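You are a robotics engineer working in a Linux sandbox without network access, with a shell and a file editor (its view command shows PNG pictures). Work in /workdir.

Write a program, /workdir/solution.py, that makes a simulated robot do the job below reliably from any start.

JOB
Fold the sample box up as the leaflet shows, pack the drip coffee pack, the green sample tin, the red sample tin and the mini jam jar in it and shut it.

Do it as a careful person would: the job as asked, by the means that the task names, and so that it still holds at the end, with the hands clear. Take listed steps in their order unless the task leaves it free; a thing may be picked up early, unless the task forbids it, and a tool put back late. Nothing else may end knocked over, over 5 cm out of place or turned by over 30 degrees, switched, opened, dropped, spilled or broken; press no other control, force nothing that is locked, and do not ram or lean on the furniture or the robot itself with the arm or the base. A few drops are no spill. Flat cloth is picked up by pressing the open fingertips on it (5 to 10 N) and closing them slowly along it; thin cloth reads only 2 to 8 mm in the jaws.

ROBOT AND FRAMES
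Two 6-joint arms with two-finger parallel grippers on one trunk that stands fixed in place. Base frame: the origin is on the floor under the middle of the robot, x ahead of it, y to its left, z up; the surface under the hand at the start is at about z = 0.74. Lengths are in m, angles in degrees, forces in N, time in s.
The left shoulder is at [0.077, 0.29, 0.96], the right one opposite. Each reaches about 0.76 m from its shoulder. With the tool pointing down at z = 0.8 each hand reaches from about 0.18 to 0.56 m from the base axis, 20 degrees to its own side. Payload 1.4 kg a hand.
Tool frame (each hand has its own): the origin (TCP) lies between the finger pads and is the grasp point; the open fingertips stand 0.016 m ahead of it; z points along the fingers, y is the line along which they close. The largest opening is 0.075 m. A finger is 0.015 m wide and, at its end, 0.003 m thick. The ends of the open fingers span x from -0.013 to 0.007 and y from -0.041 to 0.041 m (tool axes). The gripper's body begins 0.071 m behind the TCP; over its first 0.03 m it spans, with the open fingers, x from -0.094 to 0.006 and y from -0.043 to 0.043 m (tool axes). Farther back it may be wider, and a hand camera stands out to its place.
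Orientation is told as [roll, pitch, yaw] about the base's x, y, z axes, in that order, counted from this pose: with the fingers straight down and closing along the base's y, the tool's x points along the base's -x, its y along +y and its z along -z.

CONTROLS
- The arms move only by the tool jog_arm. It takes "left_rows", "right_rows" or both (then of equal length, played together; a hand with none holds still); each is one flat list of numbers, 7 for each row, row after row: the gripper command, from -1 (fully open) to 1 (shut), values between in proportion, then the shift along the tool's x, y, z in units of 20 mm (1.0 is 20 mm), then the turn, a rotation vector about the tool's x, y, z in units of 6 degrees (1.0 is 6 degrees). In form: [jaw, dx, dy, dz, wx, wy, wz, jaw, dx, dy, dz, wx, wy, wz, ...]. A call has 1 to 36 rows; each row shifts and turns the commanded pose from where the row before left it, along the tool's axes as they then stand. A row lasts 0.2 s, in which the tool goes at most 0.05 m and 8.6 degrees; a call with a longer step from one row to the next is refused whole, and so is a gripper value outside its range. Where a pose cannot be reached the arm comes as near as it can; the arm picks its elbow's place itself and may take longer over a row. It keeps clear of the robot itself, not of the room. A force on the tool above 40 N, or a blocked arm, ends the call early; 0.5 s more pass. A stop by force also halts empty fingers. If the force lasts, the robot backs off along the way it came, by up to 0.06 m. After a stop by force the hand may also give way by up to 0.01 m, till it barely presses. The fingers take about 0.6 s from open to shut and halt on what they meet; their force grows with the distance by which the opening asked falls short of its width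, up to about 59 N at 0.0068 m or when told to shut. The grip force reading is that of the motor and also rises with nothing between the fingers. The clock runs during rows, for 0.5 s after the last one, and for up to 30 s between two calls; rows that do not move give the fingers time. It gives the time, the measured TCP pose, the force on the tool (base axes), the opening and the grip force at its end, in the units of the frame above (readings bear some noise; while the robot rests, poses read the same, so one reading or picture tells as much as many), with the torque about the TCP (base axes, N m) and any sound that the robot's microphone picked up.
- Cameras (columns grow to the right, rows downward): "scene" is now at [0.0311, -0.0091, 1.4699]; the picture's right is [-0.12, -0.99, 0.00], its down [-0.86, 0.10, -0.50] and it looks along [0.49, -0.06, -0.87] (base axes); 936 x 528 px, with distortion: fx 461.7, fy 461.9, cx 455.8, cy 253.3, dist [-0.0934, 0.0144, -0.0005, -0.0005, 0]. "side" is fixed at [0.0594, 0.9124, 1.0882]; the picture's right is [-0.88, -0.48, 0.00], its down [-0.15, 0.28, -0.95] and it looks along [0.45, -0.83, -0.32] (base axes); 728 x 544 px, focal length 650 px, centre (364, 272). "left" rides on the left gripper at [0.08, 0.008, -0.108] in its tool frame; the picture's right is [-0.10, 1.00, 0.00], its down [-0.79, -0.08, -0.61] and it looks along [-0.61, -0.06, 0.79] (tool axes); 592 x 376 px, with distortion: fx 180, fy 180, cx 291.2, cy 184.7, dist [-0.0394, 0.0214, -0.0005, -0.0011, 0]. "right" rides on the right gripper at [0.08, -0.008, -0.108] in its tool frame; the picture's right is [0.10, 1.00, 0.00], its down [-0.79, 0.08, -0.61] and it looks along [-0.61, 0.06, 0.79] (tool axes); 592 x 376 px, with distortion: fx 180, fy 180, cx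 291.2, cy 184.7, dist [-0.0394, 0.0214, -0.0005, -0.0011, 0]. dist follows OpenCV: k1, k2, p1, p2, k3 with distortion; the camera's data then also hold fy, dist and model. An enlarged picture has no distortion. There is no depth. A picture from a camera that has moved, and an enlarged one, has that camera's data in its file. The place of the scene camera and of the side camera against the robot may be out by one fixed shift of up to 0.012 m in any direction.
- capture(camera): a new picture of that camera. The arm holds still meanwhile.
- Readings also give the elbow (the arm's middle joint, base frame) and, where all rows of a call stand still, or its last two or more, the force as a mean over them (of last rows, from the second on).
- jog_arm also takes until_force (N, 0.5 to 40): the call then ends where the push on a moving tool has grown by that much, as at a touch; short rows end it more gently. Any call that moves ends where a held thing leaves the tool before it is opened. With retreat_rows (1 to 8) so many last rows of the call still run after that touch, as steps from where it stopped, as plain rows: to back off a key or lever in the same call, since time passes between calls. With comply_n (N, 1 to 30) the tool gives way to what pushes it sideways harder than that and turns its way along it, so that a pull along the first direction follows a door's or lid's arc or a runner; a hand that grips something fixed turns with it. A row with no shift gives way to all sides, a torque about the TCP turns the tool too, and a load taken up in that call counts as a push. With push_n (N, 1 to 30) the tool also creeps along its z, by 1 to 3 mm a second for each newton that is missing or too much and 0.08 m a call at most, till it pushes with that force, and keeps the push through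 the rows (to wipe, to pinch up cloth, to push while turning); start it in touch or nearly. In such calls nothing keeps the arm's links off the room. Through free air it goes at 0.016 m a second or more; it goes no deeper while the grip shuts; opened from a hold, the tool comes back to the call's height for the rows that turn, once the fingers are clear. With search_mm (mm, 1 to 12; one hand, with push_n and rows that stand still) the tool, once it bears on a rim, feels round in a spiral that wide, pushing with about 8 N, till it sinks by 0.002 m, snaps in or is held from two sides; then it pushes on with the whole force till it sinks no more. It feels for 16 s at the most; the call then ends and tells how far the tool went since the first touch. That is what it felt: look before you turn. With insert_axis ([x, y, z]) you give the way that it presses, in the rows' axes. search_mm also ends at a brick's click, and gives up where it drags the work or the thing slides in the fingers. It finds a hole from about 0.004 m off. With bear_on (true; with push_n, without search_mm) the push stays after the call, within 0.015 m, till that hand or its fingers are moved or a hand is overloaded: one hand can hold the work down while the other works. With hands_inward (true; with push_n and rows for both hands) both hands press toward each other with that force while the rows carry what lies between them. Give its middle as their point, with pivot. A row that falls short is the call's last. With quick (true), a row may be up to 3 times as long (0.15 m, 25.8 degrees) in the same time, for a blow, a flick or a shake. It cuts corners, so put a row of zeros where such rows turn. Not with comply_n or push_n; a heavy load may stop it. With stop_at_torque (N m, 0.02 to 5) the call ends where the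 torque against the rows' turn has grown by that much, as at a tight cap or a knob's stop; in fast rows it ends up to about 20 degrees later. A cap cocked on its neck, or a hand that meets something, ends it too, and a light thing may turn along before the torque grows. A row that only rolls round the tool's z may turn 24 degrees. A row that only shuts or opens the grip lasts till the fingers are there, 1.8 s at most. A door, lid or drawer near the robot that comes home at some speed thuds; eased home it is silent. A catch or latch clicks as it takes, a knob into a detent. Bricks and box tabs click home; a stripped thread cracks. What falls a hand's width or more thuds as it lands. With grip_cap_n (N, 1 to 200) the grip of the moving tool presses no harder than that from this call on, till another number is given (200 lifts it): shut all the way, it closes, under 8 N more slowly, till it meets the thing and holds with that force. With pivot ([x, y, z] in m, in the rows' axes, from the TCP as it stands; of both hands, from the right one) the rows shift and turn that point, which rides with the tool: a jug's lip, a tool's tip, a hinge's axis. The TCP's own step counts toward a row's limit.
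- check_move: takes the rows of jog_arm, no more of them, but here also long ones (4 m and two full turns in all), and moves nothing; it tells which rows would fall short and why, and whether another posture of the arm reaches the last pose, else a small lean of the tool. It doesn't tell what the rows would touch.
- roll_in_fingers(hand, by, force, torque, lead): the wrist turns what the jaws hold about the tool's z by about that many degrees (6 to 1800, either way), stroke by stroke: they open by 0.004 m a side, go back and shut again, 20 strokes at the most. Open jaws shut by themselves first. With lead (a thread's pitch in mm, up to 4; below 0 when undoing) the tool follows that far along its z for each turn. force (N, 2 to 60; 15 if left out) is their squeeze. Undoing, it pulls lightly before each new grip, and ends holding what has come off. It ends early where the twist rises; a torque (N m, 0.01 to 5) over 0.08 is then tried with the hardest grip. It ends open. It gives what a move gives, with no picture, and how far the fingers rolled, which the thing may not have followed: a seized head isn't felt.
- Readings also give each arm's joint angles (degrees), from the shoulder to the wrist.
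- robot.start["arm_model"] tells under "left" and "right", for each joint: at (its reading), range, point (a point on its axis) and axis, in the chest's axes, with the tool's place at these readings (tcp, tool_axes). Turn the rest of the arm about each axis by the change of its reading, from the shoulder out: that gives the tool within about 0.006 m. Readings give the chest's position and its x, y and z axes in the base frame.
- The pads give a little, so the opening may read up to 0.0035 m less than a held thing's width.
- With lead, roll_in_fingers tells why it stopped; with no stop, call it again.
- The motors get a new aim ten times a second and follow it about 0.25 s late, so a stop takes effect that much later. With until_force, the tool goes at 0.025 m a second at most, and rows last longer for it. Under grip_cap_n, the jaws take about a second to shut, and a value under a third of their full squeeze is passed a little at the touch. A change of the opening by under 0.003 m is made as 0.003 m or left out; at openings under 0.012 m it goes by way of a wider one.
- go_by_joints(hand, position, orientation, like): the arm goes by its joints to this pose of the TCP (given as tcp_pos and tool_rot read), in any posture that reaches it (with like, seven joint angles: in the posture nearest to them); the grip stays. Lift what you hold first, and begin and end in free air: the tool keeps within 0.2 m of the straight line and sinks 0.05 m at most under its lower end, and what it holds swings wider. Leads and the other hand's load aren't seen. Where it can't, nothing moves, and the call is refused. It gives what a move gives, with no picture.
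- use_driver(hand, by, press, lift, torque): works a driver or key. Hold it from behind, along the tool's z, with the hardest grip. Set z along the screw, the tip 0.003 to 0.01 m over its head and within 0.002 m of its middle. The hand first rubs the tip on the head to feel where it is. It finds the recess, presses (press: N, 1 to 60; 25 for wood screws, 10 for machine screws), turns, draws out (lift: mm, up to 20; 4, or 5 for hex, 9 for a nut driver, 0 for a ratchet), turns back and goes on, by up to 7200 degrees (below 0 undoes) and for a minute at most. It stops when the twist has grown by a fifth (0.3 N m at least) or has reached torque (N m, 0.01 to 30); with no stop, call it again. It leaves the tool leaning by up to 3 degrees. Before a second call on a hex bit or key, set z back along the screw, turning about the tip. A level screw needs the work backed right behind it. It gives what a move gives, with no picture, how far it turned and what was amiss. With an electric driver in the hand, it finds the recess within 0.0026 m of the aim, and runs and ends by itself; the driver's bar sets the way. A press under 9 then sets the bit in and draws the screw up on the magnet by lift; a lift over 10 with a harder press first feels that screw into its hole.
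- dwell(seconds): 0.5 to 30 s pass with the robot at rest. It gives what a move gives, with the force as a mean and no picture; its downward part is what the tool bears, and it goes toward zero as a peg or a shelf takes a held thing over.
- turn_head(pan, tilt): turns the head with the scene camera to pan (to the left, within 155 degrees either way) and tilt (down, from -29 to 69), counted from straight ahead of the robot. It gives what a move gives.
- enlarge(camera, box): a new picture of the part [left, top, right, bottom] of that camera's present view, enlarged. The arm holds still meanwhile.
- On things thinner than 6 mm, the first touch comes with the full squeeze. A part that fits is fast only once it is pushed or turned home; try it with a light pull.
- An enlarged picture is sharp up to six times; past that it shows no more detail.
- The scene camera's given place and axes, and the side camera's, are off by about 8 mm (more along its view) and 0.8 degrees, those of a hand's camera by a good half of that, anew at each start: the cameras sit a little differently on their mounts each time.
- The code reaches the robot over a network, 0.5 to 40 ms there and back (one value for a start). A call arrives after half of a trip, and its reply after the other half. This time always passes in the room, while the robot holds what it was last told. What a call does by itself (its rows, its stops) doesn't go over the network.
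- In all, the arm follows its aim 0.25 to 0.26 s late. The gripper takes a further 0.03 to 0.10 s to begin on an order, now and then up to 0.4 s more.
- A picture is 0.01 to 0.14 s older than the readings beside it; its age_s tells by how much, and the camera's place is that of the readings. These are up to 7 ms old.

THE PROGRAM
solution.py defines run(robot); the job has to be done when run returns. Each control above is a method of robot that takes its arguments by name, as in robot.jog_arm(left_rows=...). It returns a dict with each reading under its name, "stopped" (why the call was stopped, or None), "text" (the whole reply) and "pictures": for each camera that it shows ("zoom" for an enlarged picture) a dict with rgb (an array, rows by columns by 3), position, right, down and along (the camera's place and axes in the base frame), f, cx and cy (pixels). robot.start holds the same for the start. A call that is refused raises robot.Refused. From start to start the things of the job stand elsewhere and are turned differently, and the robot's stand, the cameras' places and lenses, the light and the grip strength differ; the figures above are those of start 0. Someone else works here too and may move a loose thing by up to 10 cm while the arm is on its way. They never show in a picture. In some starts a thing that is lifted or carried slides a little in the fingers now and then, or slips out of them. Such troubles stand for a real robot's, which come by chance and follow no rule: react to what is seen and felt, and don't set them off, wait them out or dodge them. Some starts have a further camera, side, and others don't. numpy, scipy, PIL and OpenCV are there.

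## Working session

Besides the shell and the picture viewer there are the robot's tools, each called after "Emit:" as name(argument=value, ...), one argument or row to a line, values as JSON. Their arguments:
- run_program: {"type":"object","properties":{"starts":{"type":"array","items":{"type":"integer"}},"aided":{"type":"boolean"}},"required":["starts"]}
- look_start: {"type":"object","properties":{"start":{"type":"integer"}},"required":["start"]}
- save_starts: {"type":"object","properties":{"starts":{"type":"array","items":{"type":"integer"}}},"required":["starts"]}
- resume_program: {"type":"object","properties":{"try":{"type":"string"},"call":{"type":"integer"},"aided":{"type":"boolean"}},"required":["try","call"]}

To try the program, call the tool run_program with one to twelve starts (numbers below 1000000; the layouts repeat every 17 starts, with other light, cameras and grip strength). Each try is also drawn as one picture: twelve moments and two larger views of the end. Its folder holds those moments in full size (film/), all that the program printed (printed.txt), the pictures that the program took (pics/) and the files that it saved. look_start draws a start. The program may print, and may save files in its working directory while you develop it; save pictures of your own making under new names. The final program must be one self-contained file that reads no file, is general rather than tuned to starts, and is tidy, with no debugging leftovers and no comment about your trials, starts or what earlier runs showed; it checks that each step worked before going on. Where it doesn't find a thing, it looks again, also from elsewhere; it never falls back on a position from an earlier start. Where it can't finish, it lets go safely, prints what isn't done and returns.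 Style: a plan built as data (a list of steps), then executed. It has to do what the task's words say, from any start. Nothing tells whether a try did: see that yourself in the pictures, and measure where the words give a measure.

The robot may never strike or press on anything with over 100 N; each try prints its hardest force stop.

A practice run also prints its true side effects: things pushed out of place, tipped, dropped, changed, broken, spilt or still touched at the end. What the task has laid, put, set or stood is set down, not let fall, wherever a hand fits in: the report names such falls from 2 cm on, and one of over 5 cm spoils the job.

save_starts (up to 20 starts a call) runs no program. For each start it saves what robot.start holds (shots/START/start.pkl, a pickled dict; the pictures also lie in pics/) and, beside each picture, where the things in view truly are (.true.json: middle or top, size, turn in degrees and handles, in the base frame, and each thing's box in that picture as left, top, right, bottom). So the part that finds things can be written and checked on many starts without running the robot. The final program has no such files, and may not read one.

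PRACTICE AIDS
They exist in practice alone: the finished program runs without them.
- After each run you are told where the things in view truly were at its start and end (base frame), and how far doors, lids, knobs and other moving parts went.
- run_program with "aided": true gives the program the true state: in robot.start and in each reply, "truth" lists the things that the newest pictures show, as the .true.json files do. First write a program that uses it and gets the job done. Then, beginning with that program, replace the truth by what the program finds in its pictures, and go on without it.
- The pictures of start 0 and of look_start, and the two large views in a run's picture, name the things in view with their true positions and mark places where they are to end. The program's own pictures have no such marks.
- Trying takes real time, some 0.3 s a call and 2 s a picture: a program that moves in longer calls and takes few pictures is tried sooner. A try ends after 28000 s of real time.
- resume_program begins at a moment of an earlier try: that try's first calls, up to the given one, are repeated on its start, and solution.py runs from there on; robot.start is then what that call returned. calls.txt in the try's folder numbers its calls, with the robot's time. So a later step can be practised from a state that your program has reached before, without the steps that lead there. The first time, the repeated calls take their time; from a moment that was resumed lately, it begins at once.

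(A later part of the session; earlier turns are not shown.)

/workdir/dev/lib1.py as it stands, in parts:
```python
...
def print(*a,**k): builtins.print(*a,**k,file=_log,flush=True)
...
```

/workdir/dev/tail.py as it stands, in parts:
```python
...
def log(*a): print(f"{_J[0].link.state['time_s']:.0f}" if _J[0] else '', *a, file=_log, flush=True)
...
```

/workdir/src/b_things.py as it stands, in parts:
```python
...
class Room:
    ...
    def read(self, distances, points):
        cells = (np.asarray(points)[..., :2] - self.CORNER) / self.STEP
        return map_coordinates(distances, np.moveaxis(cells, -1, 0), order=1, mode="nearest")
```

```bash
cd /workdir; cat src/e_move.py src/z_plan.py; cat dev/tail.py; cat dev/brief.sh; cat /tmp/body.py
```

```text
# ---------------------------------------------------------------------- moving the box

def blend(first, second, share):
    return Box(first.centre + share * (second.centre - first.centre), first.yaw + share * (second.yaw - first.yaw), first.angle)


def swept(stops):
    """Corners of the box all along a way through these stops."""
    return np.vstack([np.vstack(blend(a, b, share).outlines())
                      for a, b in zip(stops, stops[1:]) for share in np.linspace(0, 1, 9)])


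def work_pose(job, ideal, far_side, near_side, turning=4):
    """The pose nearest to the ideal (x, y, yaw) in which the points `far_side` are clear of the
    leaflet, the left hand has room at `near_side` and opposite it, and the right one at the front."""
    left, right = (hand.arm.from_shoulder for hand in job.hands)

    def misfit(change):
        pose = ideal + change * scale
        box = Box(pose, pose[2])
        room = job.room.read(job.room.from_leaflet, [box.at(*point) for point in far_side])
        far = np.linalg.norm(left(box.at(0.018 - near_side[0], near_side[1])))
        front = np.linalg.norm(right(box.at(0.107, -0.126))) * (turning > 1)
        lack = np.r_[0.012 - room, 0.247 - left(box.at(*near_side))[0], far - 0.48, front - 0.558]
        return np.r_[change, np.maximum(lack, 0) / 0.002]

    scale = np.array([0.01, 0.02, turning])
    pose = ideal + scale * least_squares(misfit, np.full(3, 0.1), diff_step=0.01).x
    return Box(pose, pose[2], job.box.angle)


def way_to(job, goal):
    """Stops on the way to a goal that keep the box off the leaflet."""
    def room(stops):
        return min(job.room.read(job.room.from_leaflet, swept(stops)).min(), 0.008)

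    ways = [[job.box, blend(job.box, goal, 0.5), goal] for _ in range(4)]
    for k, way in enumerate(ways):
        way[1].centre[0] -= 0.02 * k
    return max(ways, key=room)


def choose_hold(job, places, leans, goal):
    """The first hold on the box with which the left hand can bring it to the goal, as a function of the box."""
    def holding(place, axes, box, width=OPEN, **more):
        return Aim(box.at(*place), box.axes @ axes, width, **more)

    options = [partial(holding, place, tool(0, lean, yaw)) for lean in leans for place in places for yaw in (-90, 90)]
    for lift in (0.04, 0):
        for hold in options:
            if job.left.can(hold(job.box), hold(job.box).raised(0.04), hold(goal), hold(goal).raised(lift)):
                return hold
    return options[0]


def shift_box(job, goal, press=17):
    """Slide the flat blank to a goal under the left hand's fingertips; this cannot turn it."""
    hand = job.left
    for attempt in range(7):
        on_base = choose_hold(job, ((0, 0.01, HALF), (-0.04, 0.04, HALF), (-0.04, 0.12, HALF)), [0], goal)
        job.watch(hand, lambda box: on_base(box).raised(0.08))
        goal.yaw = job.box.yaw
        if job.box.near(goal, 0.015 + 0.004 * attempt, 1):
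            return
        if not hand.solve(on_base(job.box)):
            continue
        way = goal.centre - job.box.centre
        drag = press * (np.interp(np.linalg.norm(way), (0.015, 0.06), (0.4, 0.55)) * unit(way) - Z)
        hand.insist(on_base(job.box).raised(0.008), on_base(job.box, force=-press * Z, rows=3))
        hand.move(*[hand.bearable(on_base(box, force=drag)) for box in way_to(job, goal)], step=0.015, rest=2)
        hand.insist(hand.here(width=OPEN, force=-press * Z))
        reached = hand.here(width=OPEN)
        hand.insist(reached, reached.raised(0.03), rest=0)
        job.box = Box(goal.centre + reached.tip - on_base(goal).tip, goal.yaw, job.box.angle)
    raise Trouble("the blank does not slide into place")


def steer_box(job, goal):
    """Bring the box to a goal, holding it by a side wall."""
    hand = job.left
    walls = [(0.0885 * s, 0, 0.028) for side, s in (("right", 1), ("left", -1)) if job.box.angle[side + " wall"] >= 60]
    for attempt in range(7):
        astride = choose_hold(job, walls, (0, 20, -20), goal)
        job.watch(hand, lambda box: astride(box, 0.04).raised(0.05))
        if job.box.near(goal, 0.006 + 0.0015 * attempt, 2 + 0.4 * attempt):
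            return
        if not hand.solve(astride(job.box)):
            continue
        goal.angle = job.box.angle
        hand.insist(astride(job.box, 0.04))
        hand.insist(astride(job.box, 0.003, squeeze=OPEN, rows=3), rest=5, grip=18)
        hand.insist(*[astride(box, 0.003, squeeze=OPEN).raised(0.002) for box in way_to(job, goal)[1:]], step=0.015, swing=4)
        hand.settle(0.003)
        hand.insist(astride(goal, 0.04, rows=4), astride(goal, 0.04).raised(0.04), rest=0)
        job.box = goal.copy()
    raise Trouble("the box does not move into place")


def move_box(job, pose):
    """Bring the box to the station `pose(job)`."""
    job.station = pose(job)
    (shift_box if job.box.angle["right wall"] < 60 else steer_box)(job, job.station)


def bring_back(job):
    """If the box has strayed from its station, put it back there; tells whether it had."""
    leeway = (0.045, 180) if job.box.angle["right wall"] < 60 else (0.014, 5)
    if job.box.near(job.station, *leeway) or job.box.angle["back wall"] + job.box.angle["lid"] > 15:
        return False
    job.park(job.right)
    move_box(job, lambda _: job.station)
    job.park(job.left)
    return True


def folding_pose(job, yaw=0, turning=4):
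    """Where the walls are folded."""
    corners = [(0.15, 0), (0.14, 0.134), (0.14, -0.134), (0.085, -0.185), (0.124, 0.255), (0.066, 0.32)]
    return work_pose(job, (0.41, 0.15, yaw), corners, (-0.0865, 0), turning)


def first_pose(job):
    """Where the blank can be slid without turning."""
    return folding_pose(job, job.box.yaw, 0.01)


# ------------------------------------------------------------------ moving the samples

LEANS = (0, -10, -20, -30, -38, -45, -51)     # of the hand as it takes a sample


def find_samples(job, wanted=None):
    """Find samples with the scene camera, turning the head if need be."""
    missing = list(wanted or job.samples)
    for attempt in range(3):
        if attempt:
            job.link.call("turn_head", pan=job.pan - (20 if attempt == 1 else 0), tilt=62)
        view = job.stand_back()
        missing = [sample for sample in missing if not spot_sample(view, sample, job.room)]
        if not missing and attempt != 1:
            return
    raise Trouble(f"the {missing[0].name} is not to be seen")


def grasp(place, yaw, lean, width):
    """The aim that has the finger pads about a sample."""
    axes = tool(0, lean, yaw)
    return Aim(place + 0.011 * Z + 0.008 * axes[:, 2] * [1, 1, 0], axes, width)


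def choose_grasp(job, sample, put, leans):
    """Yaw and lean for taking a sample such that `put(yaw, lean)` can follow, or None."""
    others = [other for other in job.samples if other is not sample]
    yaws = range(-60, 121, 15) if sample.round else [(sample.yaw + 90) % 180 - 90 + k for k in (-180, 0, 180)]
    choices = []
    for yaw in yaws:
        for lean in leans:
            aim = grasp(sample.place, yaw, lean, OPEN)
            fingers = aim.tip + np.array([(x, y, 0) for x in (0.007, -0.015, -0.035) for y in (-0.045, 0.045)]) @ aim.axes.T
            camera = aim.tcp + aim.axes @ BULK[0]
            gaps = [min(other.gap(fingers).min(), max(other.gap(camera) - 0.025, camera[2] - TABLE - 0.06)) for other in others]
            turning = np.degrees(np.linalg.norm(between(aim.axes, put(yaw, lean).axes)))
            choices.append((abs(lean) / 10 + abs(yaw - 30) / 90 + turning / 90 + max(0, 0.012 - min(gaps)) / 0.003, yaw, lean))
    for _, yaw, lean in sorted(choices):
        aims = [grasp(sample.place, yaw, lean, OPEN), put(yaw, lean)]
        aims += [aim.but(tip=aim.tip + 0.008 * (X + Y)) for aim in aims]
        if abs(yaw) < 150 and job.right.can(*aims, *[aim.raised(0.08) for aim in aims]):
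            return yaw, lean
    return None


def sight_sample(job, sample, reach):
    """Measure a sample's place with the right hand's camera; tells whether it was near the expected."""
    view, expected = job.look(job.right), sample.place
    if fit_sample(view, sample, reach) < 0.75:
        if not spot_sample(view, sample, job.room):
            find_samples(job, [sample])
        return False
    return np.linalg.norm(sample.place - expected) < reach


def holds(hand, sample):
    return abs(hand.width - sample.size[1] + 0.002) < 0.007


def take(job, sample, put, leans):
    """Grip a sample; returns the yaw and lean of the grip."""
    hand = job.right
    for _ in range(6):
        choice = choose_grasp(job, sample, put, leans)
        if choice is None:
            return None
        yaw, lean = choice
        turned = yaw - sample.yaw
        hand.travel(grasp(sample.place, yaw, lean, OPEN).raised(0.07))
        if not sight_sample(job, sample, 0.024):
            continue
        hand.insist(grasp(sample.place, sample.yaw + turned, lean, OPEN).raised(0.032))
        if not sight_sample(job, sample, 0.012):
            continue
        aim = grasp(sample.place, sample.yaw + turned, lean, sample.size[1] + 0.012 if job.box.contains(sample.place) else OPEN)
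        hand.insist(aim.raised(0.028))
        hand.settle(0.003)
        hand.insist(aim, step=0.015)
        if hand.tip()[2] < aim.tip[2] + 0.012:
            hand.settle(0.003)
            hand.move(aim.but(width=sample.size[1], squeeze=OPEN, rows=3), rest=6, grip=sample.grip)
            if holds(hand, sample):
                return sample.yaw + turned, lean
        hand.insist(aim.but(rows=3), aim.raised(0.07))
    raise Trouble(f"the {sample.name} cannot be gripped")


def carry(job, sample, put, leans, height):
    """Take a sample and set it down at the aim `put(yaw, lean)`, or back if that gets out of reach."""
    hand = job.right
    choice = take(job, sample, put, leans)
    if choice is None:
        return
    taken, target = grasp(sample.place, *choice, OPEN), put(*choice)
    offset = (hand.tip() - taken.tip) @ hand.axes[:, 0]
    start, hand.trim = hand.aim, np.zeros(6)

    def goal():
        return target.but(tip=target.tip + offset * target.axes[:, 0] * [1, 1, 0], width=start.width, squeeze=OPEN)

    hand.insist(hand.drawn_in(start.raised(height)), hand.drawn_in(goal().raised(height)), step=0.025)
    if holds(hand, sample) and job.box.contains(target.tip):
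        job.box = fit_box([job.overview(), job.look(hand)], job.box, ()) or job.box
        target = put(*choice)
        if not (hand.solve(goal()) and hand.solve(goal().raised(height))):
            target = taken
        hand.insist(goal().raised(height))
    if holds(hand, sample):
        hand.settle()
        hand.move(goal().raised(0.008), step=0.015)
    if not holds(hand, sample):
        hand.insist(hand.drawn_in(hand.here(tip=hand.aim.tip + 0.02 * Z, width=OPEN)))
        find_samples(job, [sample])
        return
    hand.settle()
    hand.insist(goal().but(force=-3 * Z, rows=3))
    free = hand.here(width=start.width + 0.008, rows=4)
    hand.trim = np.zeros(6)
    hand.insist(free, free.raised(0.02).but(rows=3), hand.drawn_in(free.raised(0.07)), step=0.02)
    sample.place = target.tip - 0.011 * Z - 0.008 * free.axes[:, 2] * [1, 1, 0]
    sample.yaw += angles_of(target.axes)[2] - choice[0]


def within_reach(job, place):
    return np.linalg.norm(job.right.arm.from_shoulder(place)) < 0.51


def set_aside(job, sample, clear):
    """Carry a sample to a roomy spot of the table for which `clear` holds."""
    def cost(place):
        gap = min(other.gap(place) for other in job.samples if other is not sample) - sample.radius
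        edge = job.room.read(job.room.from_rim, [place])[0] - sample.radius
        return max(0, 0.035 - gap) / 0.003 + max(0, 0.03 - edge) / 0.002 + np.linalg.norm(place - sample.place) / 0.2

    spots = table_grid((0.295 + sample.radius, 0.56), (-0.44, -0.15), 0.01).reshape(-1, 3)
    for spot in sorted((spot for spot in spots if clear(spot + 0.012 * (X + Y))), key=cost)[:60:6]:
        def put(yaw, lean):
            return grasp(spot, yaw if sample.round else 0, lean, OPEN)

        if choose_grasp(job, sample, put, LEANS):
            carry(job, sample, put, LEANS, 0.072 if job.box.contains(sample.place) else 0.045)
            return
    raise Trouble(f"the {sample.name} cannot be set aside")


def clear_work_place(job):
    """Set aside the samples that stand where the blank and the hands have to go, or too far off."""
    pose = folding_pose(job)
    way = swept(way_to(job, first_pose(job)) + [pose])

    def clear(sample, place):
        x, y, _ = pose.of(place)
        return ((y < -0.36 - sample.radius or x > 0.17 + sample.radius) and within_reach(job, place)
                and np.linalg.norm((way - place)[:, :2], axis=1).min() > sample.radius + 0.035)

    for _ in range(10):
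        waiting = [sample for sample in job.samples if not clear(sample, sample.place)]
        if not waiting:
            job.park(job.right)
            return
        sample = min(waiting, key=lambda s: s.place[0] + s.place[1])
        set_aside(job, sample, partial(clear, sample))
    raise Trouble("the work place does not get clear")


# --------------------------------------------------------------------------- the plan

PLAN = [
    ("find the flat box", find_blank),
    ("calibrate the left arm", partial(calibrate, side="left")),
    ("calibrate the right arm", partial(calibrate, side="right")),
    ("find the samples", find_samples),
    ("clear the work place", clear_work_place),
    ("lay the blank out", partial(move_box, pose=first_pose)),
    ("fold the right wall up", partial(fold, name="right wall", goal=72, top=138)),
    ("set the box straight", partial(move_box, pose=folding_pose)),
    ("fold the left wall up", partial(fold, name="left wall", goal=72, top=138, lean=-15)),
    ("fold the back ears in", fold_back_ears),
    ("fold the front ears in", fold_front_ears),
    ("crease the wall top", partial(fold, name="wall top", goal=15, top=85, along=-0.01, lean=-11, last_roll=31)),
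    ("close the front wall", close_front_wall),
    ("lay the lid flat", lay_lid_flat),
    ("set the box for packing", partial(move_box, pose=packing_pose)),
    ("check the back ears", check_back_ears),
    ("fold the flap up", partial(fold, name="flap", goal=48, top=112, lean=-10)),
    ("fold the right wing up", partial(fold, name="right wing", goal=82, wish=87, top=150)),
    ("fold the left wing up", partial(fold, name="left wing", goal=82, wish=87, top=150, lean=-15)),
    ("pack the coffee pack", partial(pack, name="coffee pack")),
    ("pack the green tin", partial(pack, name="green tin")),
    ("pack the red tin", partial(pack, name="red tin")),
    ("pack the jam jar", partial(pack, name="jam jar")),
    ("shut the lid", shut_lid),
]
GO_BACK = {"shut the lid": "lay the lid flat"}      # after a failure; other steps are just repeated
ATTEMPTS = 3


def run(robot):
    job, names, failures, number = Job(robot), [name for name, _ in PLAN], [], 0
    while number < len(PLAN):
        name, step = PLAN[number]
        try:
            step(job)
            number += 1
        except Exception as trouble:
            print(f"Trouble with '{name}': {trouble}")
            job.clear_hands()
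            failures.append(name)
            if failures.count(name) == ATTEMPTS:
                print("Not done:", "; ".join(names[number:]))
                return
            number = names.index(GO_BACK.get(name, name))
    print("The box is folded, packed and shut.")


# ============ dev harness ============
import pickle, glob, time, traceback, os, copy
np.set_printoptions(precision=1, suppress=True, linewidth=220)
_log = open('log.txt', 'w'); _views = []; _truth = {}; _J = [None]; _t0 = time.time()
SH = {'left side': 'left wall', 'right side': 'right wall', 'lid flap': 'flap', 'left lid wing': 'left wing', 'right lid wing': 'right wing'}
AB = {'left wall': 'L', 'right wall': 'R', 'left front ear': 'LFe', 'right front ear': 'RFe', 'left back ear': 'LBe', 'right back ear': 'RBe', 'front wall': 'F', 'wall top': 'T', 'inner wall': 'I', 'back wall': 'B', 'lid': 'Lid', 'flap': 'Fl', 'left wing': 'LW', 'right wing': 'RW'}
def log(*a): print(f"{_J[0].link.state['time_s']:.0f}" if _J[0] else '', *a, file=_log, flush=True)
def _note(r):
    for t in r.get('truth', []):
        n = t['name'].replace('sample box ', ''); n = SH.get(n, n)
        if n == 'sample tin':
            old = [k for k in _truth if k.startswith('tin')]
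            n = min(old, key=lambda k: np.linalg.norm(np.subtract(_truth[k]['centre'], t['centre']))) if old else 'tin0'
            if old and len(old) < 2 and np.linalg.norm(np.subtract(_truth[n]['centre'], t['centre'])) > 0.04: n = 'tin1'
        _truth[n] = t
def true_box():
    if 'sample box' not in _truth: return None
    t = _truth['sample box']; b = Box(t['centre'], t['yaw'])
    for k in NAMES[1:]: b.angle[k] = _truth.get(k, {}).get('now', 0.)
    return b
def st(*names):
    b = true_box()
    if b is None: return ''
    return f"[{b.centre[0]:.3f} {b.centre[1]:.3f} y{b.yaw:.0f} t{_truth['sample box']['tilt']} " + ' '.join(f'{v}={b.angle[k]:.0f}' for k, v in AB.items() if v in names or k in names or (not names and abs(b.angle[k]) > 1.5)) + ']'
TRACE = {}; _calls = [0]; _last = ['']
def _call(self, control, _f=Link.call, **kw):
    try: r = _f(self, control, **kw)
    except self.robot.Refused as e: log('   !! refused', control, str(e)[:140]); raise
    _note(r); _calls[0] += 1
    odd = [str(v) for k, v in r.items() if ('reach' in k or k == 'stopped') and v] + [l for l in r['text'].split('\n') if l.startswith('heard')]
    msg = ' '.join(odd).split(' (the readings')[0].split('; ')[0].replace('the force on the tool passed its limit at', 'force')[:100]
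    if odd and not ('would meet' in msg and _last[0] == 'meet'): log('   !!', msg, [f.name for f in traceback.extract_stack() if f.name not in ('move', 'insist', '_call', 'follow')][-1])
    for key, (names, ax) in TRACE.items():
        if key in str(_step[0]) and control == 'jog_arm':
            J = _J[0]; h = J.left if 'left_rows' in kw else J.right; fn = [f.name for f in traceback.extract_stack() if f.name not in ('move', 'insist', '_call', 'follow', 'settle')][-1]
            if fn in ('travel', 'rise', 'hold_down', 'let_go'): continue
            tip = lambda f: (J.box.of(h.tip(f))[ax] * 1000).round().astype(int)
            log('    ', h.name[0], fn[:6], tip(1), tip(-1) if h.width > 0.002 else '', f'w{h.width * 1000:.0f} g{r[h.name + "_grasp_force"]:.0f}', ((true_box().centre - J.box.centre)[:2] * 1000).round().astype(int) if _truth else '', st(*names.split()).split(' t')[-1][:-1])
    _last[0] = 'meet' if 'would meet' in msg else ''
    return r
Link.call = _call
def _picture(self, camera):
    r = self.robot.capture(camera=camera); _note(r); p = r['pictures'][camera]; _calls[0] += 1; J = _J[0]
    rec = dict(camera=camera, pic={**p, 'rgb': cv2.imencode('.jpg', np.asarray(p['rgb'], np.uint8), [1, 97, cv2.IMWRITE_JPEG_SAMPLING_FACTOR, cv2.IMWRITE_JPEG_SAMPLING_FACTOR_444])[1]}, truth=dict(_truth), fresh=[t['name'] for t in r.get('truth', [])], job=_snap(J, 'room'), step=_step[0])
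    with open('views.pkl', 'ab') as f: pickle.dump(rec, f)
    return p
Link.picture = _picture
def _plain(o):
    if isinstance(o, (list, tuple)): return type(o)(_plain(v) for v in o)
    if isinstance(o, dict): return {k: _plain(v) for k, v in o.items()}
    if type(o).__name__ in ('Hand', 'Arm', 'Box', 'Aim', 'Sample', 'Room'): return {'__class__': type(o).__name__, **{k: _plain(v) for k, v in vars(o).items() if k not in ('link', 'tint')}}
    return copy.deepcopy(o)
def _live(o, link):
    if isinstance(o, (list, tuple)): return type(o)(_live(v, link) for v in o)
    if isinstance(o, dict) and '__class__' in o:
        x = object.__new__(globals()[o['__class__']]); vars(x).update({k: _live(v, link) for k, v in o.items() if k != '__class__'})
        if o['__class__'] == 'Hand': x.link = link
        if o['__class__'] == 'Sample': y = [s for s in samples() if s.name == x.name][0]; vars(y).update({k: v for k, v in vars(x).items() if k not in ('slot', 'grip', 'size', 'neck')}); return y
        return x
    if isinstance(o, dict): return {k: _live(v, link) for k, v in o.items()}
    return o
def _snap(J, *skip):
    d = _plain({k: v for k, v in vars(J).items() if k not in ('link', 'hands') + skip})
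    return d, {k: v for k, v in J.link.state.items() if k not in ('pictures', 'truth')}
def _restore(snap, robot):
    J = object.__new__(Job); J.link = Link(robot); J.link.state = {**snap[1], **robot.start}
    vars(J).update(_live(snap[0], J.link)); J.hands = [J.left, J.right]; return J
_step = [0]
def dev_run(robot, stop=99, extra=None, tries=1):
    first = 0
    if robot.start['time_s'] > 0:
        best = None
        for f in sorted(glob.glob('/workdir/runs/*/steps.pkl'))[::-1][:40]:
            if os.path.getsize(f) < 10: continue
            for s in pickle.load(open(f, 'rb')):
                d = abs(s['job'][1]['time_s'] - robot.start['time_s'])
                if d < 2.5 and all(np.allclose(s['job'][1][h + '_tcp_pos'], robot.start[h + '_tcp_pos'], atol=4e-3) for h in HANDS) and (best is None or d < best[0] - 1e-6): best = d, f, s
        s = best[2]; J = _J[0] = _restore(s['job'], robot); _truth.update(s['truth']); _calls[0] = s['call']
        first = [p[0] for p in PLAN].index(s['name']) if s['name'] in [p[0] for p in PLAN] else s['step']; log('resumed', best[1], s['name'], round(best[0], 2))
    else: J = _J[0] = Job(robot)
    _note(robot.start); steps = []
    i, fails = first, []
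    while True:
        name = PLAN[i][0] if i < len(PLAN) else 'end'; _step[0] = name
        steps.append(dict(step=i, name=name, job=_snap(J), truth=dict(_truth), call=_calls[0])); pickle.dump(steps, open('steps.pkl', 'wb'))
        log(f'== {i} {name} (call {_calls[0]}, real {time.time() - _t0:.0f})', st())
        if i == len(PLAN) or i >= stop: break
        try: PLAN[i][1](J); i += 1
        except Exception as e:
            log('FAILED', repr(e), [(f.name, f.lineno) for f in traceback.extract_tb(e.__traceback__)][1:], st()); fails.append(name)
            if fails.count(name) == tries or not isinstance(e, (Trouble, robot.Refused)): return
            J.clear_hands(); i = [p[0] for p in PLAN].index(GO_BACK.get(name, name))
    if extra: extra(J)
def _cal(self, views, _f=Hand.calibrate):
    e = _f(self, views)
    if len(views) > 6 or e.max() > 0.004: log('cal', self.name, len(views), self.arm.offsets, self.arm.shift * 1000, self.mount[:3] * 1000, np.degrees(self.mount[3:]), e * 1000)
    return e
Hand.calibrate = _cal
def _fit(view, box, unsure, _f=fit_box):
    with open('views.pkl', 'ab') as f: pickle.dump(dict(fit=len(view), box=_plain(box), unsure=unsure, truth=dict(_truth), step=_step[0]), f)
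    t = time.process_time(); b = _f(view, box, unsure); T = true_box()
    if b is None: log('  fit FAILED', st()); return b
    s = f'  fit {(b.centre - box.centre)[:2] * 1000} {b.yaw - box.yaw:.0f}'
    if T: s += f' err {(b.centre - T.centre)[:2] * 1000} {b.yaw - T.yaw:.1f} ' + ' '.join(f'{AB[k]}={b.angle[k]:.0f}/{T.angle[k]:.0f}' for k in NAMES[1:] if k in unsure or abs(b.angle[k] - T.angle[k]) > 6)
    else: s += ' ' + ' '.join(f'{AB[k]}={b.angle[k]:.0f}' for k in unsure)
    log(s, f'({time.process_time() - t:.1f}s)'); return b
fit_box = _fit
def true_sample(s):
    c = [t for k, t in _truth.items() if s.name.split()[-1] in k and 'centre' in t]
    return min(c, key=lambda t: np.linalg.norm(t['centre'][:2] - s.place[:2])) if c else None
def _fs(view, s, reach, twirl=9, _f=fit_sample):
    p = s.place; c = _f(view, s, reach, twirl); t = true_sample(s)
    if c < 0.9 or (t and np.linalg.norm(s.place[:2] - t['centre'][:2]) > 0.02) or (t and t['tilt']) or not t: log(f'  {s.name} {c:.2f} {s.place[:2] * 1000} moved {(s.place - p)[:2] * 1000}', f"err {(s.place[:2] - t['centre'][:2]) * 1000} z{t['centre'][2]} t{t['tilt']}" if t else '')
    return c
fit_sample = _fs
def _holds(hand, s, _f=holds):
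    ok = _f(hand, s)
    if not ok: log('  not held', hand.width)
    return ok
holds = _holds
def mark(name):
    steps = pickle.load(open('steps.pkl', 'rb')); J = _J[0]
    steps.append(dict(step=steps[-1]['step'], name=name, job=_snap(J), truth=dict(_truth), call=_calls[0])); pickle.dump(steps, open('steps.pkl', 'wb'))
    log(f'-- {name} (call {_calls[0]})')
def marked(f):
    def g(*a, **k): mark(f.__name__); return f(*a, **k)
    return g
# failures and long steps of the newest batch
n=${1:-$(ls /workdir/runs | tail -1 | cut -d_ -f1)}
python3 - $n <<'P'
import glob,re,sys
for f in sorted(glob.glob(f'/workdir/runs/{sys.argv[1]}_*/log.txt')):
    L=open(f).read().split('\n'); st=[(int(l.split()[0]),int(l.split()[2])) for l in L if ' == ' in l]
    print('##',f.split('/')[-2],' '.join(f'{b}:{c[0]-a}' for (a,b),c in zip(st,st[1:]) if c[0]-a>70),'|',[l for l in L if ' == ' in l][-1].split('(')[0], [l for l in L if ' == ' in l][-1][-34:])
    for l in L:
        if 'FAILED ' in l and 'fit' not in l.split('FAILED')[0]: print('    ',l.split('] [0.')[0][:190])
P
def extra(J):
    _f = Link.call; h=J.left; n=[0]
    def c(self, control, **kw):
        r = _f(self, control, **kw)
        if control=='jog_arm' and kw.get('grip_cap_n') and 'stroke' in [f.name for f in traceback.extract_stack()]:
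            tcp,ax=h.reading; tt,ta=h.target
            log('   in',(J.box.of(h.tip(h.aim.finger))*1000).round(), 'w',round(h.width*1000),round((h.aim.width-h.aim.squeeze)*1000),'g',r['left_grasp_force'],kw['grip_cap_n'],'roll',angles_of(J.box.axes.T@h.axes@tool(0,0,90).T@tool()).round()[1],'F',r['left_wrist_force'],h.aim.force[2].round(), ((true_box().centre - J.box.centre)[:2] * 1000).round(), st('R','RW')[-12:])
        return r
    Link.call = c
    PLAN[STEP][1](J)
STEP=6
def run(robot): dev_run(robot, stop=STEP, extra=extra)
```

```bash
cd /workdir; ls runs | tail -20; sh dev/brief.sh 151; sed -n '/== 5 /,/== 9 /p' runs/151_start87/log.txt | cut -c1-170
```

```text
145_start53
145_start59
146_start53
147_start53
148_start53
149_start53
150_start53
151_start51
151_start52
151_start54
151_start55
151_start56
151_start57
151_start58
151_start60
151_start61
151_start62
151_start70
151_start87
152_start87
## 151_start51 4:99 12:118 16:75 17:176 18:75 23:109 | 1133 == 24 end  100 B=90 Lid=93 Fl=87 LW=88 RW=89]
## 151_start52 4:84 12:156 17:108 23:105 | 1028 == 24 end  =99 B=88 Lid=93 Fl=86 LW=89 RW=89]
## 151_start54 8:73 12:170 17:127 23:107 | 1013 == 24 end  =99 B=89 Lid=93 Fl=87 LW=88 RW=89]
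## 151_start55 4:94 6:99 12:105 17:104 18:95 23:116 | 1082 == 24 end  100 B=88 Lid=88 Fl=91 LW=90 RW=88]
## 151_start56 6:110 12:145 17:136 | 966 == 22 pack the jam jar   F=90 T=81 I=98 Fl=63 LW=88 RW=86]
     929 FAILED Trouble('the jam jar cannot be set aside') [('pack', 1787), ('set_aside', 1365)
     949 FAILED Trouble('the jam jar cannot be set aside') [('pack', 1787), ('set_aside', 1365)
     967 FAILED Trouble('the jam jar cannot be set aside') [('pack', 1787), ('set_aside', 1365)
## 151_start57 4:88 6:75 8:72 12:147 17:130 18:76 23:107 | 1120 == 24 end  =96 B=89 Lid=93 Fl=87 LW=88 RW=88]
## 151_start58 4:93 6:100 12:137 17:111 23:109 | 1040 == 24 end  =98 B=91 Lid=92 Fl=88 LW=88 RW=88]
## 151_start60 4:91 6:89 12:206 17:148 23:127 | 1210 == 24 end  =98 B=88 Lid=95 Fl=85 LW=88 RW=89]
## 151_start61 6:72 12:164 17:123 23:108 | 1033 == 24 end  =98 B=90 Lid=92 Fl=88 LW=88 RW=88]
## 151_start62 4:92 6:74 12:161 17:178 23:124 | 1148 == 24 end  =98 B=89 Lid=94 Fl=86 LW=89 RW=89]
## 151_start70 4:75 6:152 12:111 16:111 17:145 | 936 == 17 fold the right wing up  RBe=94 F=90 T=83 I=96 Fl=63 RW=37]
     900 FAILED Trouble('the box is lost from sight') [('fold', 1459), ('bring_back', 1207), ('move_box', 1198), ('steer_box', 1180), ('watch', 1032)
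     928 FAILED Trouble('the box is lost from sight') [('fold', 1455), ('watch', 1032)
     957 FAILED Trouble('the box is lost from sight') [('fold', 1455), ('watch', 1032)
## 151_start87 6:273 12:186 16:77 17:199 18:145 23:107 | 1486 == 24 end  100 B=88 Lid=93 Fl=86 LW=93 RW=88]
     405 FAILED Trouble('the right wall does not stay up') [('fold', 1463)
118 == 5 lay the blank out (call 97, real 167) [0.479 0.123 y-27 t0 ]
120   fit [ 1.4 -0.1] -0 err [ 2.8 -5.1] -0.7  (0.1s)
130   fit [ 27.3 -12.5] -5 err [ 3.7 -3.6] -0.5  (0.1s)
131   fit [-0.2 -0.6] -0 err [ 3.6 -4.2] -0.6  (0.1s)
140   fit [11.2 -4.4] -1 err [ 2.2 -4.1] 0.2  (0.1s)
140 == 6 fold the right wall up (call 119, real 199) [0.399 0.175 y-34 t0 ]
142   fit [ 3.6 -4.8] -0 err [ 5.9 -8.9] 0.1 R=1/0 (0.3s)
154   fit [-0.4  0.2] -0 err [ 5.5 -9.7] -0.1 R=8/12 (0.3s)
166   fit [-0.4 -1.4] 0 err [  5.1 -10. ] -0.1 R=19/23 (0.3s)
177   fit [-1.5  2.6] -0 err [ 6.6 -8.4] -0.5 R=30/31 (0.3s)
191   fit [-21.3  18.1] -3 err [ 7.3 -8.3] -0.7 R=31/31 (0.3s)
205   fit [-26.8  20.4] -3 err [ 3.4 -6.9] 0.3 R=32/32 (0.7s)
208   fit [-0.3  2.1] 0 err [ 3.2 -4.7] 0.4 R=33/32 (0.3s)
210   fit [-3.2  1.7] -0 err [ 0. -3.] 0.3  (0.1s)
219   fit [10.3  0.3] 2 err [ 1.3 -5.7] -0.2  (0.1s)
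224   fit [ 3.3 -2.6] -0 err [ 4.6 -8.3] -0.3 R=32/32 (0.3s)
238   fit [-22.6  21.1] -4 err [ 5.  -7.2] 0.2 R=32/32 (0.3s)
239   fit [-0.9  1.2] 0 err [ 4.2 -6.1] 0.2 R=32/32 (0.3s)
243    !! stopped in row 3 (left hand): force 40 N stroke
255   fit [-20.8  21.4] -4 err [ 4.4 -6.6] -0.3 R=35/35 (0.7s)
259   fit [-0.2  2.1] 0 err [ 4.2 -4.6] -0.2 R=34/35 (0.3s)
261   fit [-1.6  1.2] 0 err [ 2.6 -3.4] -0.1  (0.1s)
272   fit [0.5 0.9] 0 err [ 1.1 -4.2] -0.7  (0.1s)
277   fit [3.2 1.7] 0 err [ 4.2 -2.6] -0.6 R=3/34 (0.3s)
290   fit [-1.3  2.3] -0 err [ 6.  -4.3] 0.1 R=3/37 (0.3s)
305   fit [-4.2  4.7] -0 err [ 4.7 -3.6] -0.0 R=1/37 (0.3s)
317   fit [ 1.2 -1.1] 0 err [ 6.  -4.6] 0.1 R=1/38 (0.3s)
332   fit [-1.2  1.7] -0 err [ 5.8 -4.9] -0.1 R=-0/38 (0.3s)
345   fit [-0.8  3.1] -0 err [ 6.1 -3.8] -0.4 R=-1/38 (0.3s)
359   fit [ 0.7 -1.6] 0 err [ 5.8 -4.4] -0.3 R=-0/39 (0.3s)
372   fit [-1.1  2.4] -0 err [ 4.7 -4. ] -0.5 R=-0/39 (0.3s)
386   fit [-1.6  2.9] -0 err [ 6.1 -6.1] 0.2 R=36/39 (0.3s)
405 FAILED Trouble('the right wall does not stay up') [('fold', 1463)] [0.377 0.208 y-46 t0 R=76]
413 == 6 fold the right wall up (call 333, real 494) [0.377 0.208 y-46 t0 R=76]
415   fit [-4.3  2.7] -0 err [ 4.8 -7.4] -0.0 R=76/76 (0.3s)
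415 == 7 set the box straight (call 337, real 497) [0.377 0.208 y-46 t0 R=76]
418   fit [-1.3 -0.9] -0 err [ 3.5 -8.4] -0.1  (0.1s)
430   fit [4.1 2.8] -1 err [10.9 -6.7] -0.1  (0.1s)
430 == 8 fold the left wall up (call 348, real 515) [0.385 0.175 y0 t0 R=76]
433   fit [-8.7 -0.3] 0 err [ 2.2 -7. ] 0.0 L=-2/0 (0.3s)
446   fit [1.5 1.8] 0 err [ 2.7 -6.2] 0.0 L=23/23 (0.3s)
455    !! stopped in row 11 (left hand): the held thing left the tool stroke
460   fit [ 8.6 -0.1] 1 err [ 2.4 -7.3] -0.0 L=37/37 (0.3s)
481   fit [-3.6  2.8] 0 err [-0.2 -4.5] -0.0 L=80/79 (0.3s)
481 == 9 fold the back ears in (call 383, real 571) [0.394 0.177 y1 t0 L=79 R=76]
```

```bash
cd /workdir; python3 - <<'P'
import glob,re
rows=[]
for f in sorted(glob.glob('/workdir/runs/1[345]*_start*/log.txt')):
    L=open(f).read().split('\n')
    st={int(l.split()[2]):l for l in L if ' == ' in l and l.split()[2].isdigit()}
    if 6 in st and 7 in st and 'right wall' in st[6]:
        s=int(f.split('start')[1].split('/')[0])
        t=int(st[7].split()[0])-int(st[6].split()[0])
        rows.append((s%17,f.split('/')[-2],t,re.search(r'\[(.*?) t',st[6]).group(1),re.search(r'\[(.*?) t',st[7]).group(1)))
for r in sorted(rows): print(*r)
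P
```

```text
0 140_start17 78 0.420 0.148 y12 0.418 0.146 y11
0 145_start34 67 0.406 0.149 y11 0.401 0.148 y10
0 151_start51 61 0.410 0.158 y11 0.385 0.152 y8
1 141_start35 51 0.404 0.147 y10 0.401 0.145 y10
1 151_start52 49 0.402 0.158 y10 0.395 0.156 y10
2 141_start19 170 0.404 0.194 y-34 0.381 0.221 y-45
2 141_start36 64 0.397 0.180 y-34 0.378 0.191 y-36
2 142_start19 176 0.404 0.194 y-34 0.383 0.212 y-42
2 145_start19 192 0.405 0.193 y-34 0.393 0.203 y-42
2 145_start53 124 0.404 0.188 y-34 0.386 0.203 y-45
2 151_start70 152 0.404 0.177 y-33 0.387 0.188 y-33
2 151_start87 2 0.377 0.208 y-46 0.377 0.208 y-46
3 135_start3 49 0.409 0.157 y40 0.413 0.160 y40
3 141_start37 51 0.409 0.157 y40 0.410 0.157 y40
3 151_start54 52 0.421 0.146 y40 0.408 0.136 y39
4 135_start4 66 0.419 0.161 y-5 0.383 0.165 y-7
4 141_start38 102 0.425 0.170 y-4 0.417 0.162 y-5
4 143_start38 78 0.425 0.170 y-4 0.384 0.176 y-9
4 144_start38 165 0.425 0.170 y-4 0.409 0.164 y-5
4 151_start55 99 0.427 0.182 y-4 0.416 0.170 y-4
5 135_start5 63 0.428 0.147 y-22 0.393 0.165 y-26
5 141_start39 64 0.415 0.156 y-22 0.399 0.164 y-24
5 151_start56 110 0.423 0.157 y-22 0.411 0.160 y-22
6 140_start23 91 0.419 0.163 y11 0.409 0.161 y11
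6 145_start40 47 0.421 0.161 y11 0.418 0.161 y11
6 151_start57 75 0.419 0.139 y10 0.405 0.134 y9
7 140_start24 61 0.417 0.157 y-6 0.388 0.162 y-9
7 141_start41 81 0.410 0.150 y-7 0.405 0.150 y-8
7 151_start58 100 0.427 0.176 y-7 0.414 0.170 y-7
8 140_start25 65 0.403 0.152 y38 0.391 0.143 y37
8 145_start42 72 0.406 0.150 y39 0.400 0.145 y38
8 145_start59 51 0.433 0.144 y39 0.424 0.135 y38
9 140_start26 49 0.415 0.145 y37 0.400 0.134 y35
9 145_start43 52 0.407 0.151 y37 0.406 0.149 y37
9 151_start60 89 0.420 0.159 y38 0.415 0.154 y38
10 140_start27 65 0.410 0.161 y-16 0.385 0.168 y-18
10 145_start44 59 0.405 0.159 y-16 0.400 0.161 y-17
10 151_start61 72 0.407 0.158 y-16 0.367 0.174 y-20
11 140_start28 50 0.411 0.150 y-2 0.400 0.150 y-3
11 141_start45 63 0.425 0.157 y-1 0.398 0.158 y-3
11 151_start62 74 0.415 0.153 y-1 0.372 0.158 y-5
12 141_start46 86 0.406 0.154 y4 0.394 0.153 y3
13 140_start30 50 0.424 0.156 y13 0.404 0.152 y10
13 145_start47 71 0.430 0.159 y13 0.418 0.155 y11
14 140_start31 47 0.410 0.141 y21 0.411 0.141 y21
14 145_start48 48 0.416 0.164 y23 0.418 0.164 y23
15 140_start32 47 0.418 0.153 y25 0.415 0.151 y25
15 141_start32 48 0.419 0.152 y25 0.412 0.149 y25
15 145_start49 48 0.417 0.151 y24 0.414 0.150 y24
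16 140_start33 66 0.423 0.145 y1 0.392 0.146 y-1
16 145_start50 50 0.412 0.161 y0 0.397 0.162 y-1
```

```bash
cd /workdir; sed -n 1,60p runs/152_start87/log.txt | cut -c1-190
```

```text
140 resumed /workdir/runs/151_start87/steps.pkl fold the right wall up 0.0
140 == 6 fold the right wall up (call 119, real 103) [0.399 0.175 y-34 t0 ]
142   fit [ 3.4 -4.4] -0 err [ 5.7 -8.5] 0.0 R=1/0 (0.2s)
148    in [63. -0.  9.] w 69 65 g 13.9 15 roll -2.0 F [4.6, -2.3, 22.8] -23.0 [-5.  8.] t0 R=1 RW=0]
150    in [62.  1.  7.] w 67 61 g 10.8 15 roll 12.0 F [-0.2, -0.2, 18.5] -19.0 [-5.  8.] 0 R=21 RW=0]
152    in [61.  1.  6.] w 60 58 g 0.1 7 roll 30.0 F [4.1, -2.8, 8.7] -12.0 [-5.  8.] 0 R=10 RW=0]
155   fit [-0.2  0.2] -0 err [ 6.5 -9.3] -0.2 R=8/10 (0.3s)
162    in [67.  0.  8.] w 66 65 g 0.1 15 roll -3.0 F [3.3, -2.6, 23.2] -23.0 [-4.  7.] 0 R=10 RW=0]
163    in [67.  1.  8.] w 60 59 g 5.6 15 roll 12.0 F [-1.8, 1.1, 16.1] -19.0 [-5.  8.] 0 R=29 RW=0]
164    !! stopped in row 3 (left hand): force 40 N c
164    in [73.  2. 10.] w 56 57 g 0.0 7 roll 22.0 F [-3.3, 1.0, 0.0] -12.0 [-8. 10.] 0 R=13 RW=0]
170   fit [-2.2  0.1] -0 err [  6.2 -10.2] -0.4 R=10/13 (0.2s)
178    in [62. -0.  8.] w 68 65 g 12.6 15 roll -3.0 F [4.2, -2.7, 24.0] -23.0 [-3.  8.] 0 R=14 RW=0]
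179    in [64.  1.  7.] w 62 60 g 9.3 15 roll 12.0 F [-0.5, 0.8, 18.3] -19.0 [-4.  8.] 0 R=34 RW=0]
181    in [65. -1.  5.] w 57 58 g 0.1 7 roll 30.0 F [3.4, -1.7, 9.5] -12.0 [-8. 10.] 0 R=45 RW=0]
184   fit [-3.2  2.1] -0 err [ 5.  -8.2] -0.6 R=14/19 (0.3s)
188    !! stopped in row 3 (left hand): force 40 N c
191    in [57.  1.  9.] w 71 65 g 10.6 12 roll -1.0 F [2.1, -0.7, 24.2] -24.0 [-4.  8.] 0 R=21 RW=0]
193    in [57.  2.  7.] w 66 64 g 7.8 12 roll 12.0 F [1.4, -0.1, 19.2] -19.0 [-4.  8.] 0 R=42 RW=0]
194    in [58.  1.  6.] w 58 58 g 0.1 7 roll 30.0 F [2.3, -1.5, 10.0] -12.0 [-5.  9.] 0 R=66 RW=0]
198   fit [-1.3 -0.3] -0 err [ 3.7 -9.5] -0.7 R=25/29 (0.3s)
205    in [55. -0.  9.] w 68 65 g 11.1 12 roll -0.0 F [2.4, -1.3, 24.4] -24.0 [-4. 10.] 0 R=32 RW=0]
207    in [55.  1.  7.] w 64 62 g 0.1 12 roll 13.0 F [3.8, -1.9, 17.2] -19.0 [-4. 10.] 0 R=52 RW=0]
208    in [56. -1.  5.] w 55 54 g 0.1 7 roll 30.0 F [2.5, -1.6, 9.9] -12.0 [-8. 12.] 0 R=69 RW=0]
210    !! stopped in row 7 (left hand): the arm was blocked (hand on something outside) c
210    in [63. -4. 10.] w 42 16 g 2.9 9 roll 35.0 F [0.2, 0.3, 2.8] -12.0 [-24.  23.] 0 R=55 RW=0]
215   fit [-21.4  17.7] -2 err [ 5.2 -6.8] -0.6 R=27/28 (0.3s)
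221    in [54. -1.  8.] w 68 65 g 13.2 12 roll 0.0 F [0.4, -0.8, 24.1] -24.0 [-5.  7.] 0 R=30 RW=0]
223    in [56. -1.  7.] w 63 62 g 7.5 12 roll 14.0 F [0.4, -0.6, 18.2] -20.0 [-6.  8.] 0 R=48 RW=0]
224    !! stopped in row 4 (left hand): force 40 N c
224    in [62. -2.  7.] w 54 49 g 0.0 7 roll 30.0 F [-0.4, 0.1, -0.5] -12.0 [-16.  17.] 0 R=32 RW=0]
229   fit [-12.9   9.7] -1 err [ 3.4 -7.2] 0.1 R=31/32 (0.2s)
235    in [52. -2.  7.] w 69 65 g 14.2 12 roll 0.0 F [0.4, 0.1, 24.9] -24.0 [-3.  7.] 0 R=34 RW=0]
237    in [54. -1.  6.] w 61 61 g 5.4 12 roll 14.0 F [1.5, 0.2, 17.7] -20.0 [-3.  7.] 0 R=56 RW=0]
238    in [52. -6.  5.] w 47 46 g 0.6 7 roll 34.0 F [2.3, -1.2, 6.2] -12.0 [-22.  21.] 0 R=63 RW=0]
240    in [51. -6.  6.] w 43 18 g 8.5 9 roll 37.0 F [0.9, -1.6, 10.9] -11.0 [-26.  25.] 0 R=60 RW=0]
244   fit [-22.3  19.2] -3 err [ 4.1 -6. ] -0.1 R=33/32 (0.3s)
247   fit [-3.6  3.2] 0 err [ 0.5 -2.8] 0.1  (0.1s)
249    !! stopped in row 6 (left hand): force 40 N c
258   fit [5.6 4.5] 2 err [ 2.2 -3.2] -0.5  (0.1s)
263   fit [ 2.5 -3.8] -0 err [ 4.7 -7. ] -0.7 R=32/32 (0.3s)
269    in [55. -2.  8.] w 68 65 g 9.8 12 roll 1.0 F [-0.5, 0.4, 24.5] -24.0 [-5.  7.] 0 R=35 RW=0]
271    in [54. -1.  7.] w 62 61 g 0.6 12 roll 14.0 F [1.3, -0.9, 18.2] -19.0 [-5.  7.] 0 R=57 RW=0]
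272    in [55. -4.  5.] w 51 49 g 0.0 7 roll 31.0 F [5.6, -0.9, 6.8] -12.0 [-12.  12.] 0 R=72 RW=0]
274    !! stopped in row 7 (left hand): the arm was blocked (hand on something outside) c
274    in [65. -4. 10.] w 40 18 g 2.2 9 roll 34.0 F [1.1, -0.5, -0.6] -12.0 [-20.  21.] 0 R=63 RW=0]
279   fit [-19.5  17.5] -2 err [ 5.3 -6.5] 0.2 R=35/35 (0.3s)
286    in [50. -3.  7.] w 65 65 g 3.4 12 roll 0.0 F [1.4, -1.1, 23.8] -24.0 [-5.  6.] 0 R=42 RW=0]
287    in [52. -2.  6.] w 58 60 g 0.1 12 roll 13.0 F [0.9, -1.0, 20.0] -19.0 [-5.  6.] 0 R=64 RW=0]
288    in [51. -5.  5.] w 43 41 g 0.1 7 roll 35.0 F [4.0, -2.5, 6.5] -12.0 [-11.  11.] 0 R=93 RW=0]
290    in [49. -7.  5.] w 18 19 g 0.6 9 roll 35.0 F [0.8, -1.9, 7.1] -11.0 [-27.  23.]  R=104 RW=0]
299   fit [-23.5  16.9] -1 err [ 3.8 -7.5] -0.1 R=59/59 (0.7s)
303   fit [-0.6  1.7] 0 err [ 3.1 -5.8] 0.1 R=58/59 (0.3s)
306   fit [-0.2 -0.3] -0 err [ 3.  -6.2] -0.0 R=59/59 (0.3s)
309   fit [ 0.4 -0. ] 0 err [ 3.4 -6.2] 0.1 R=59/59 (0.3s)
```

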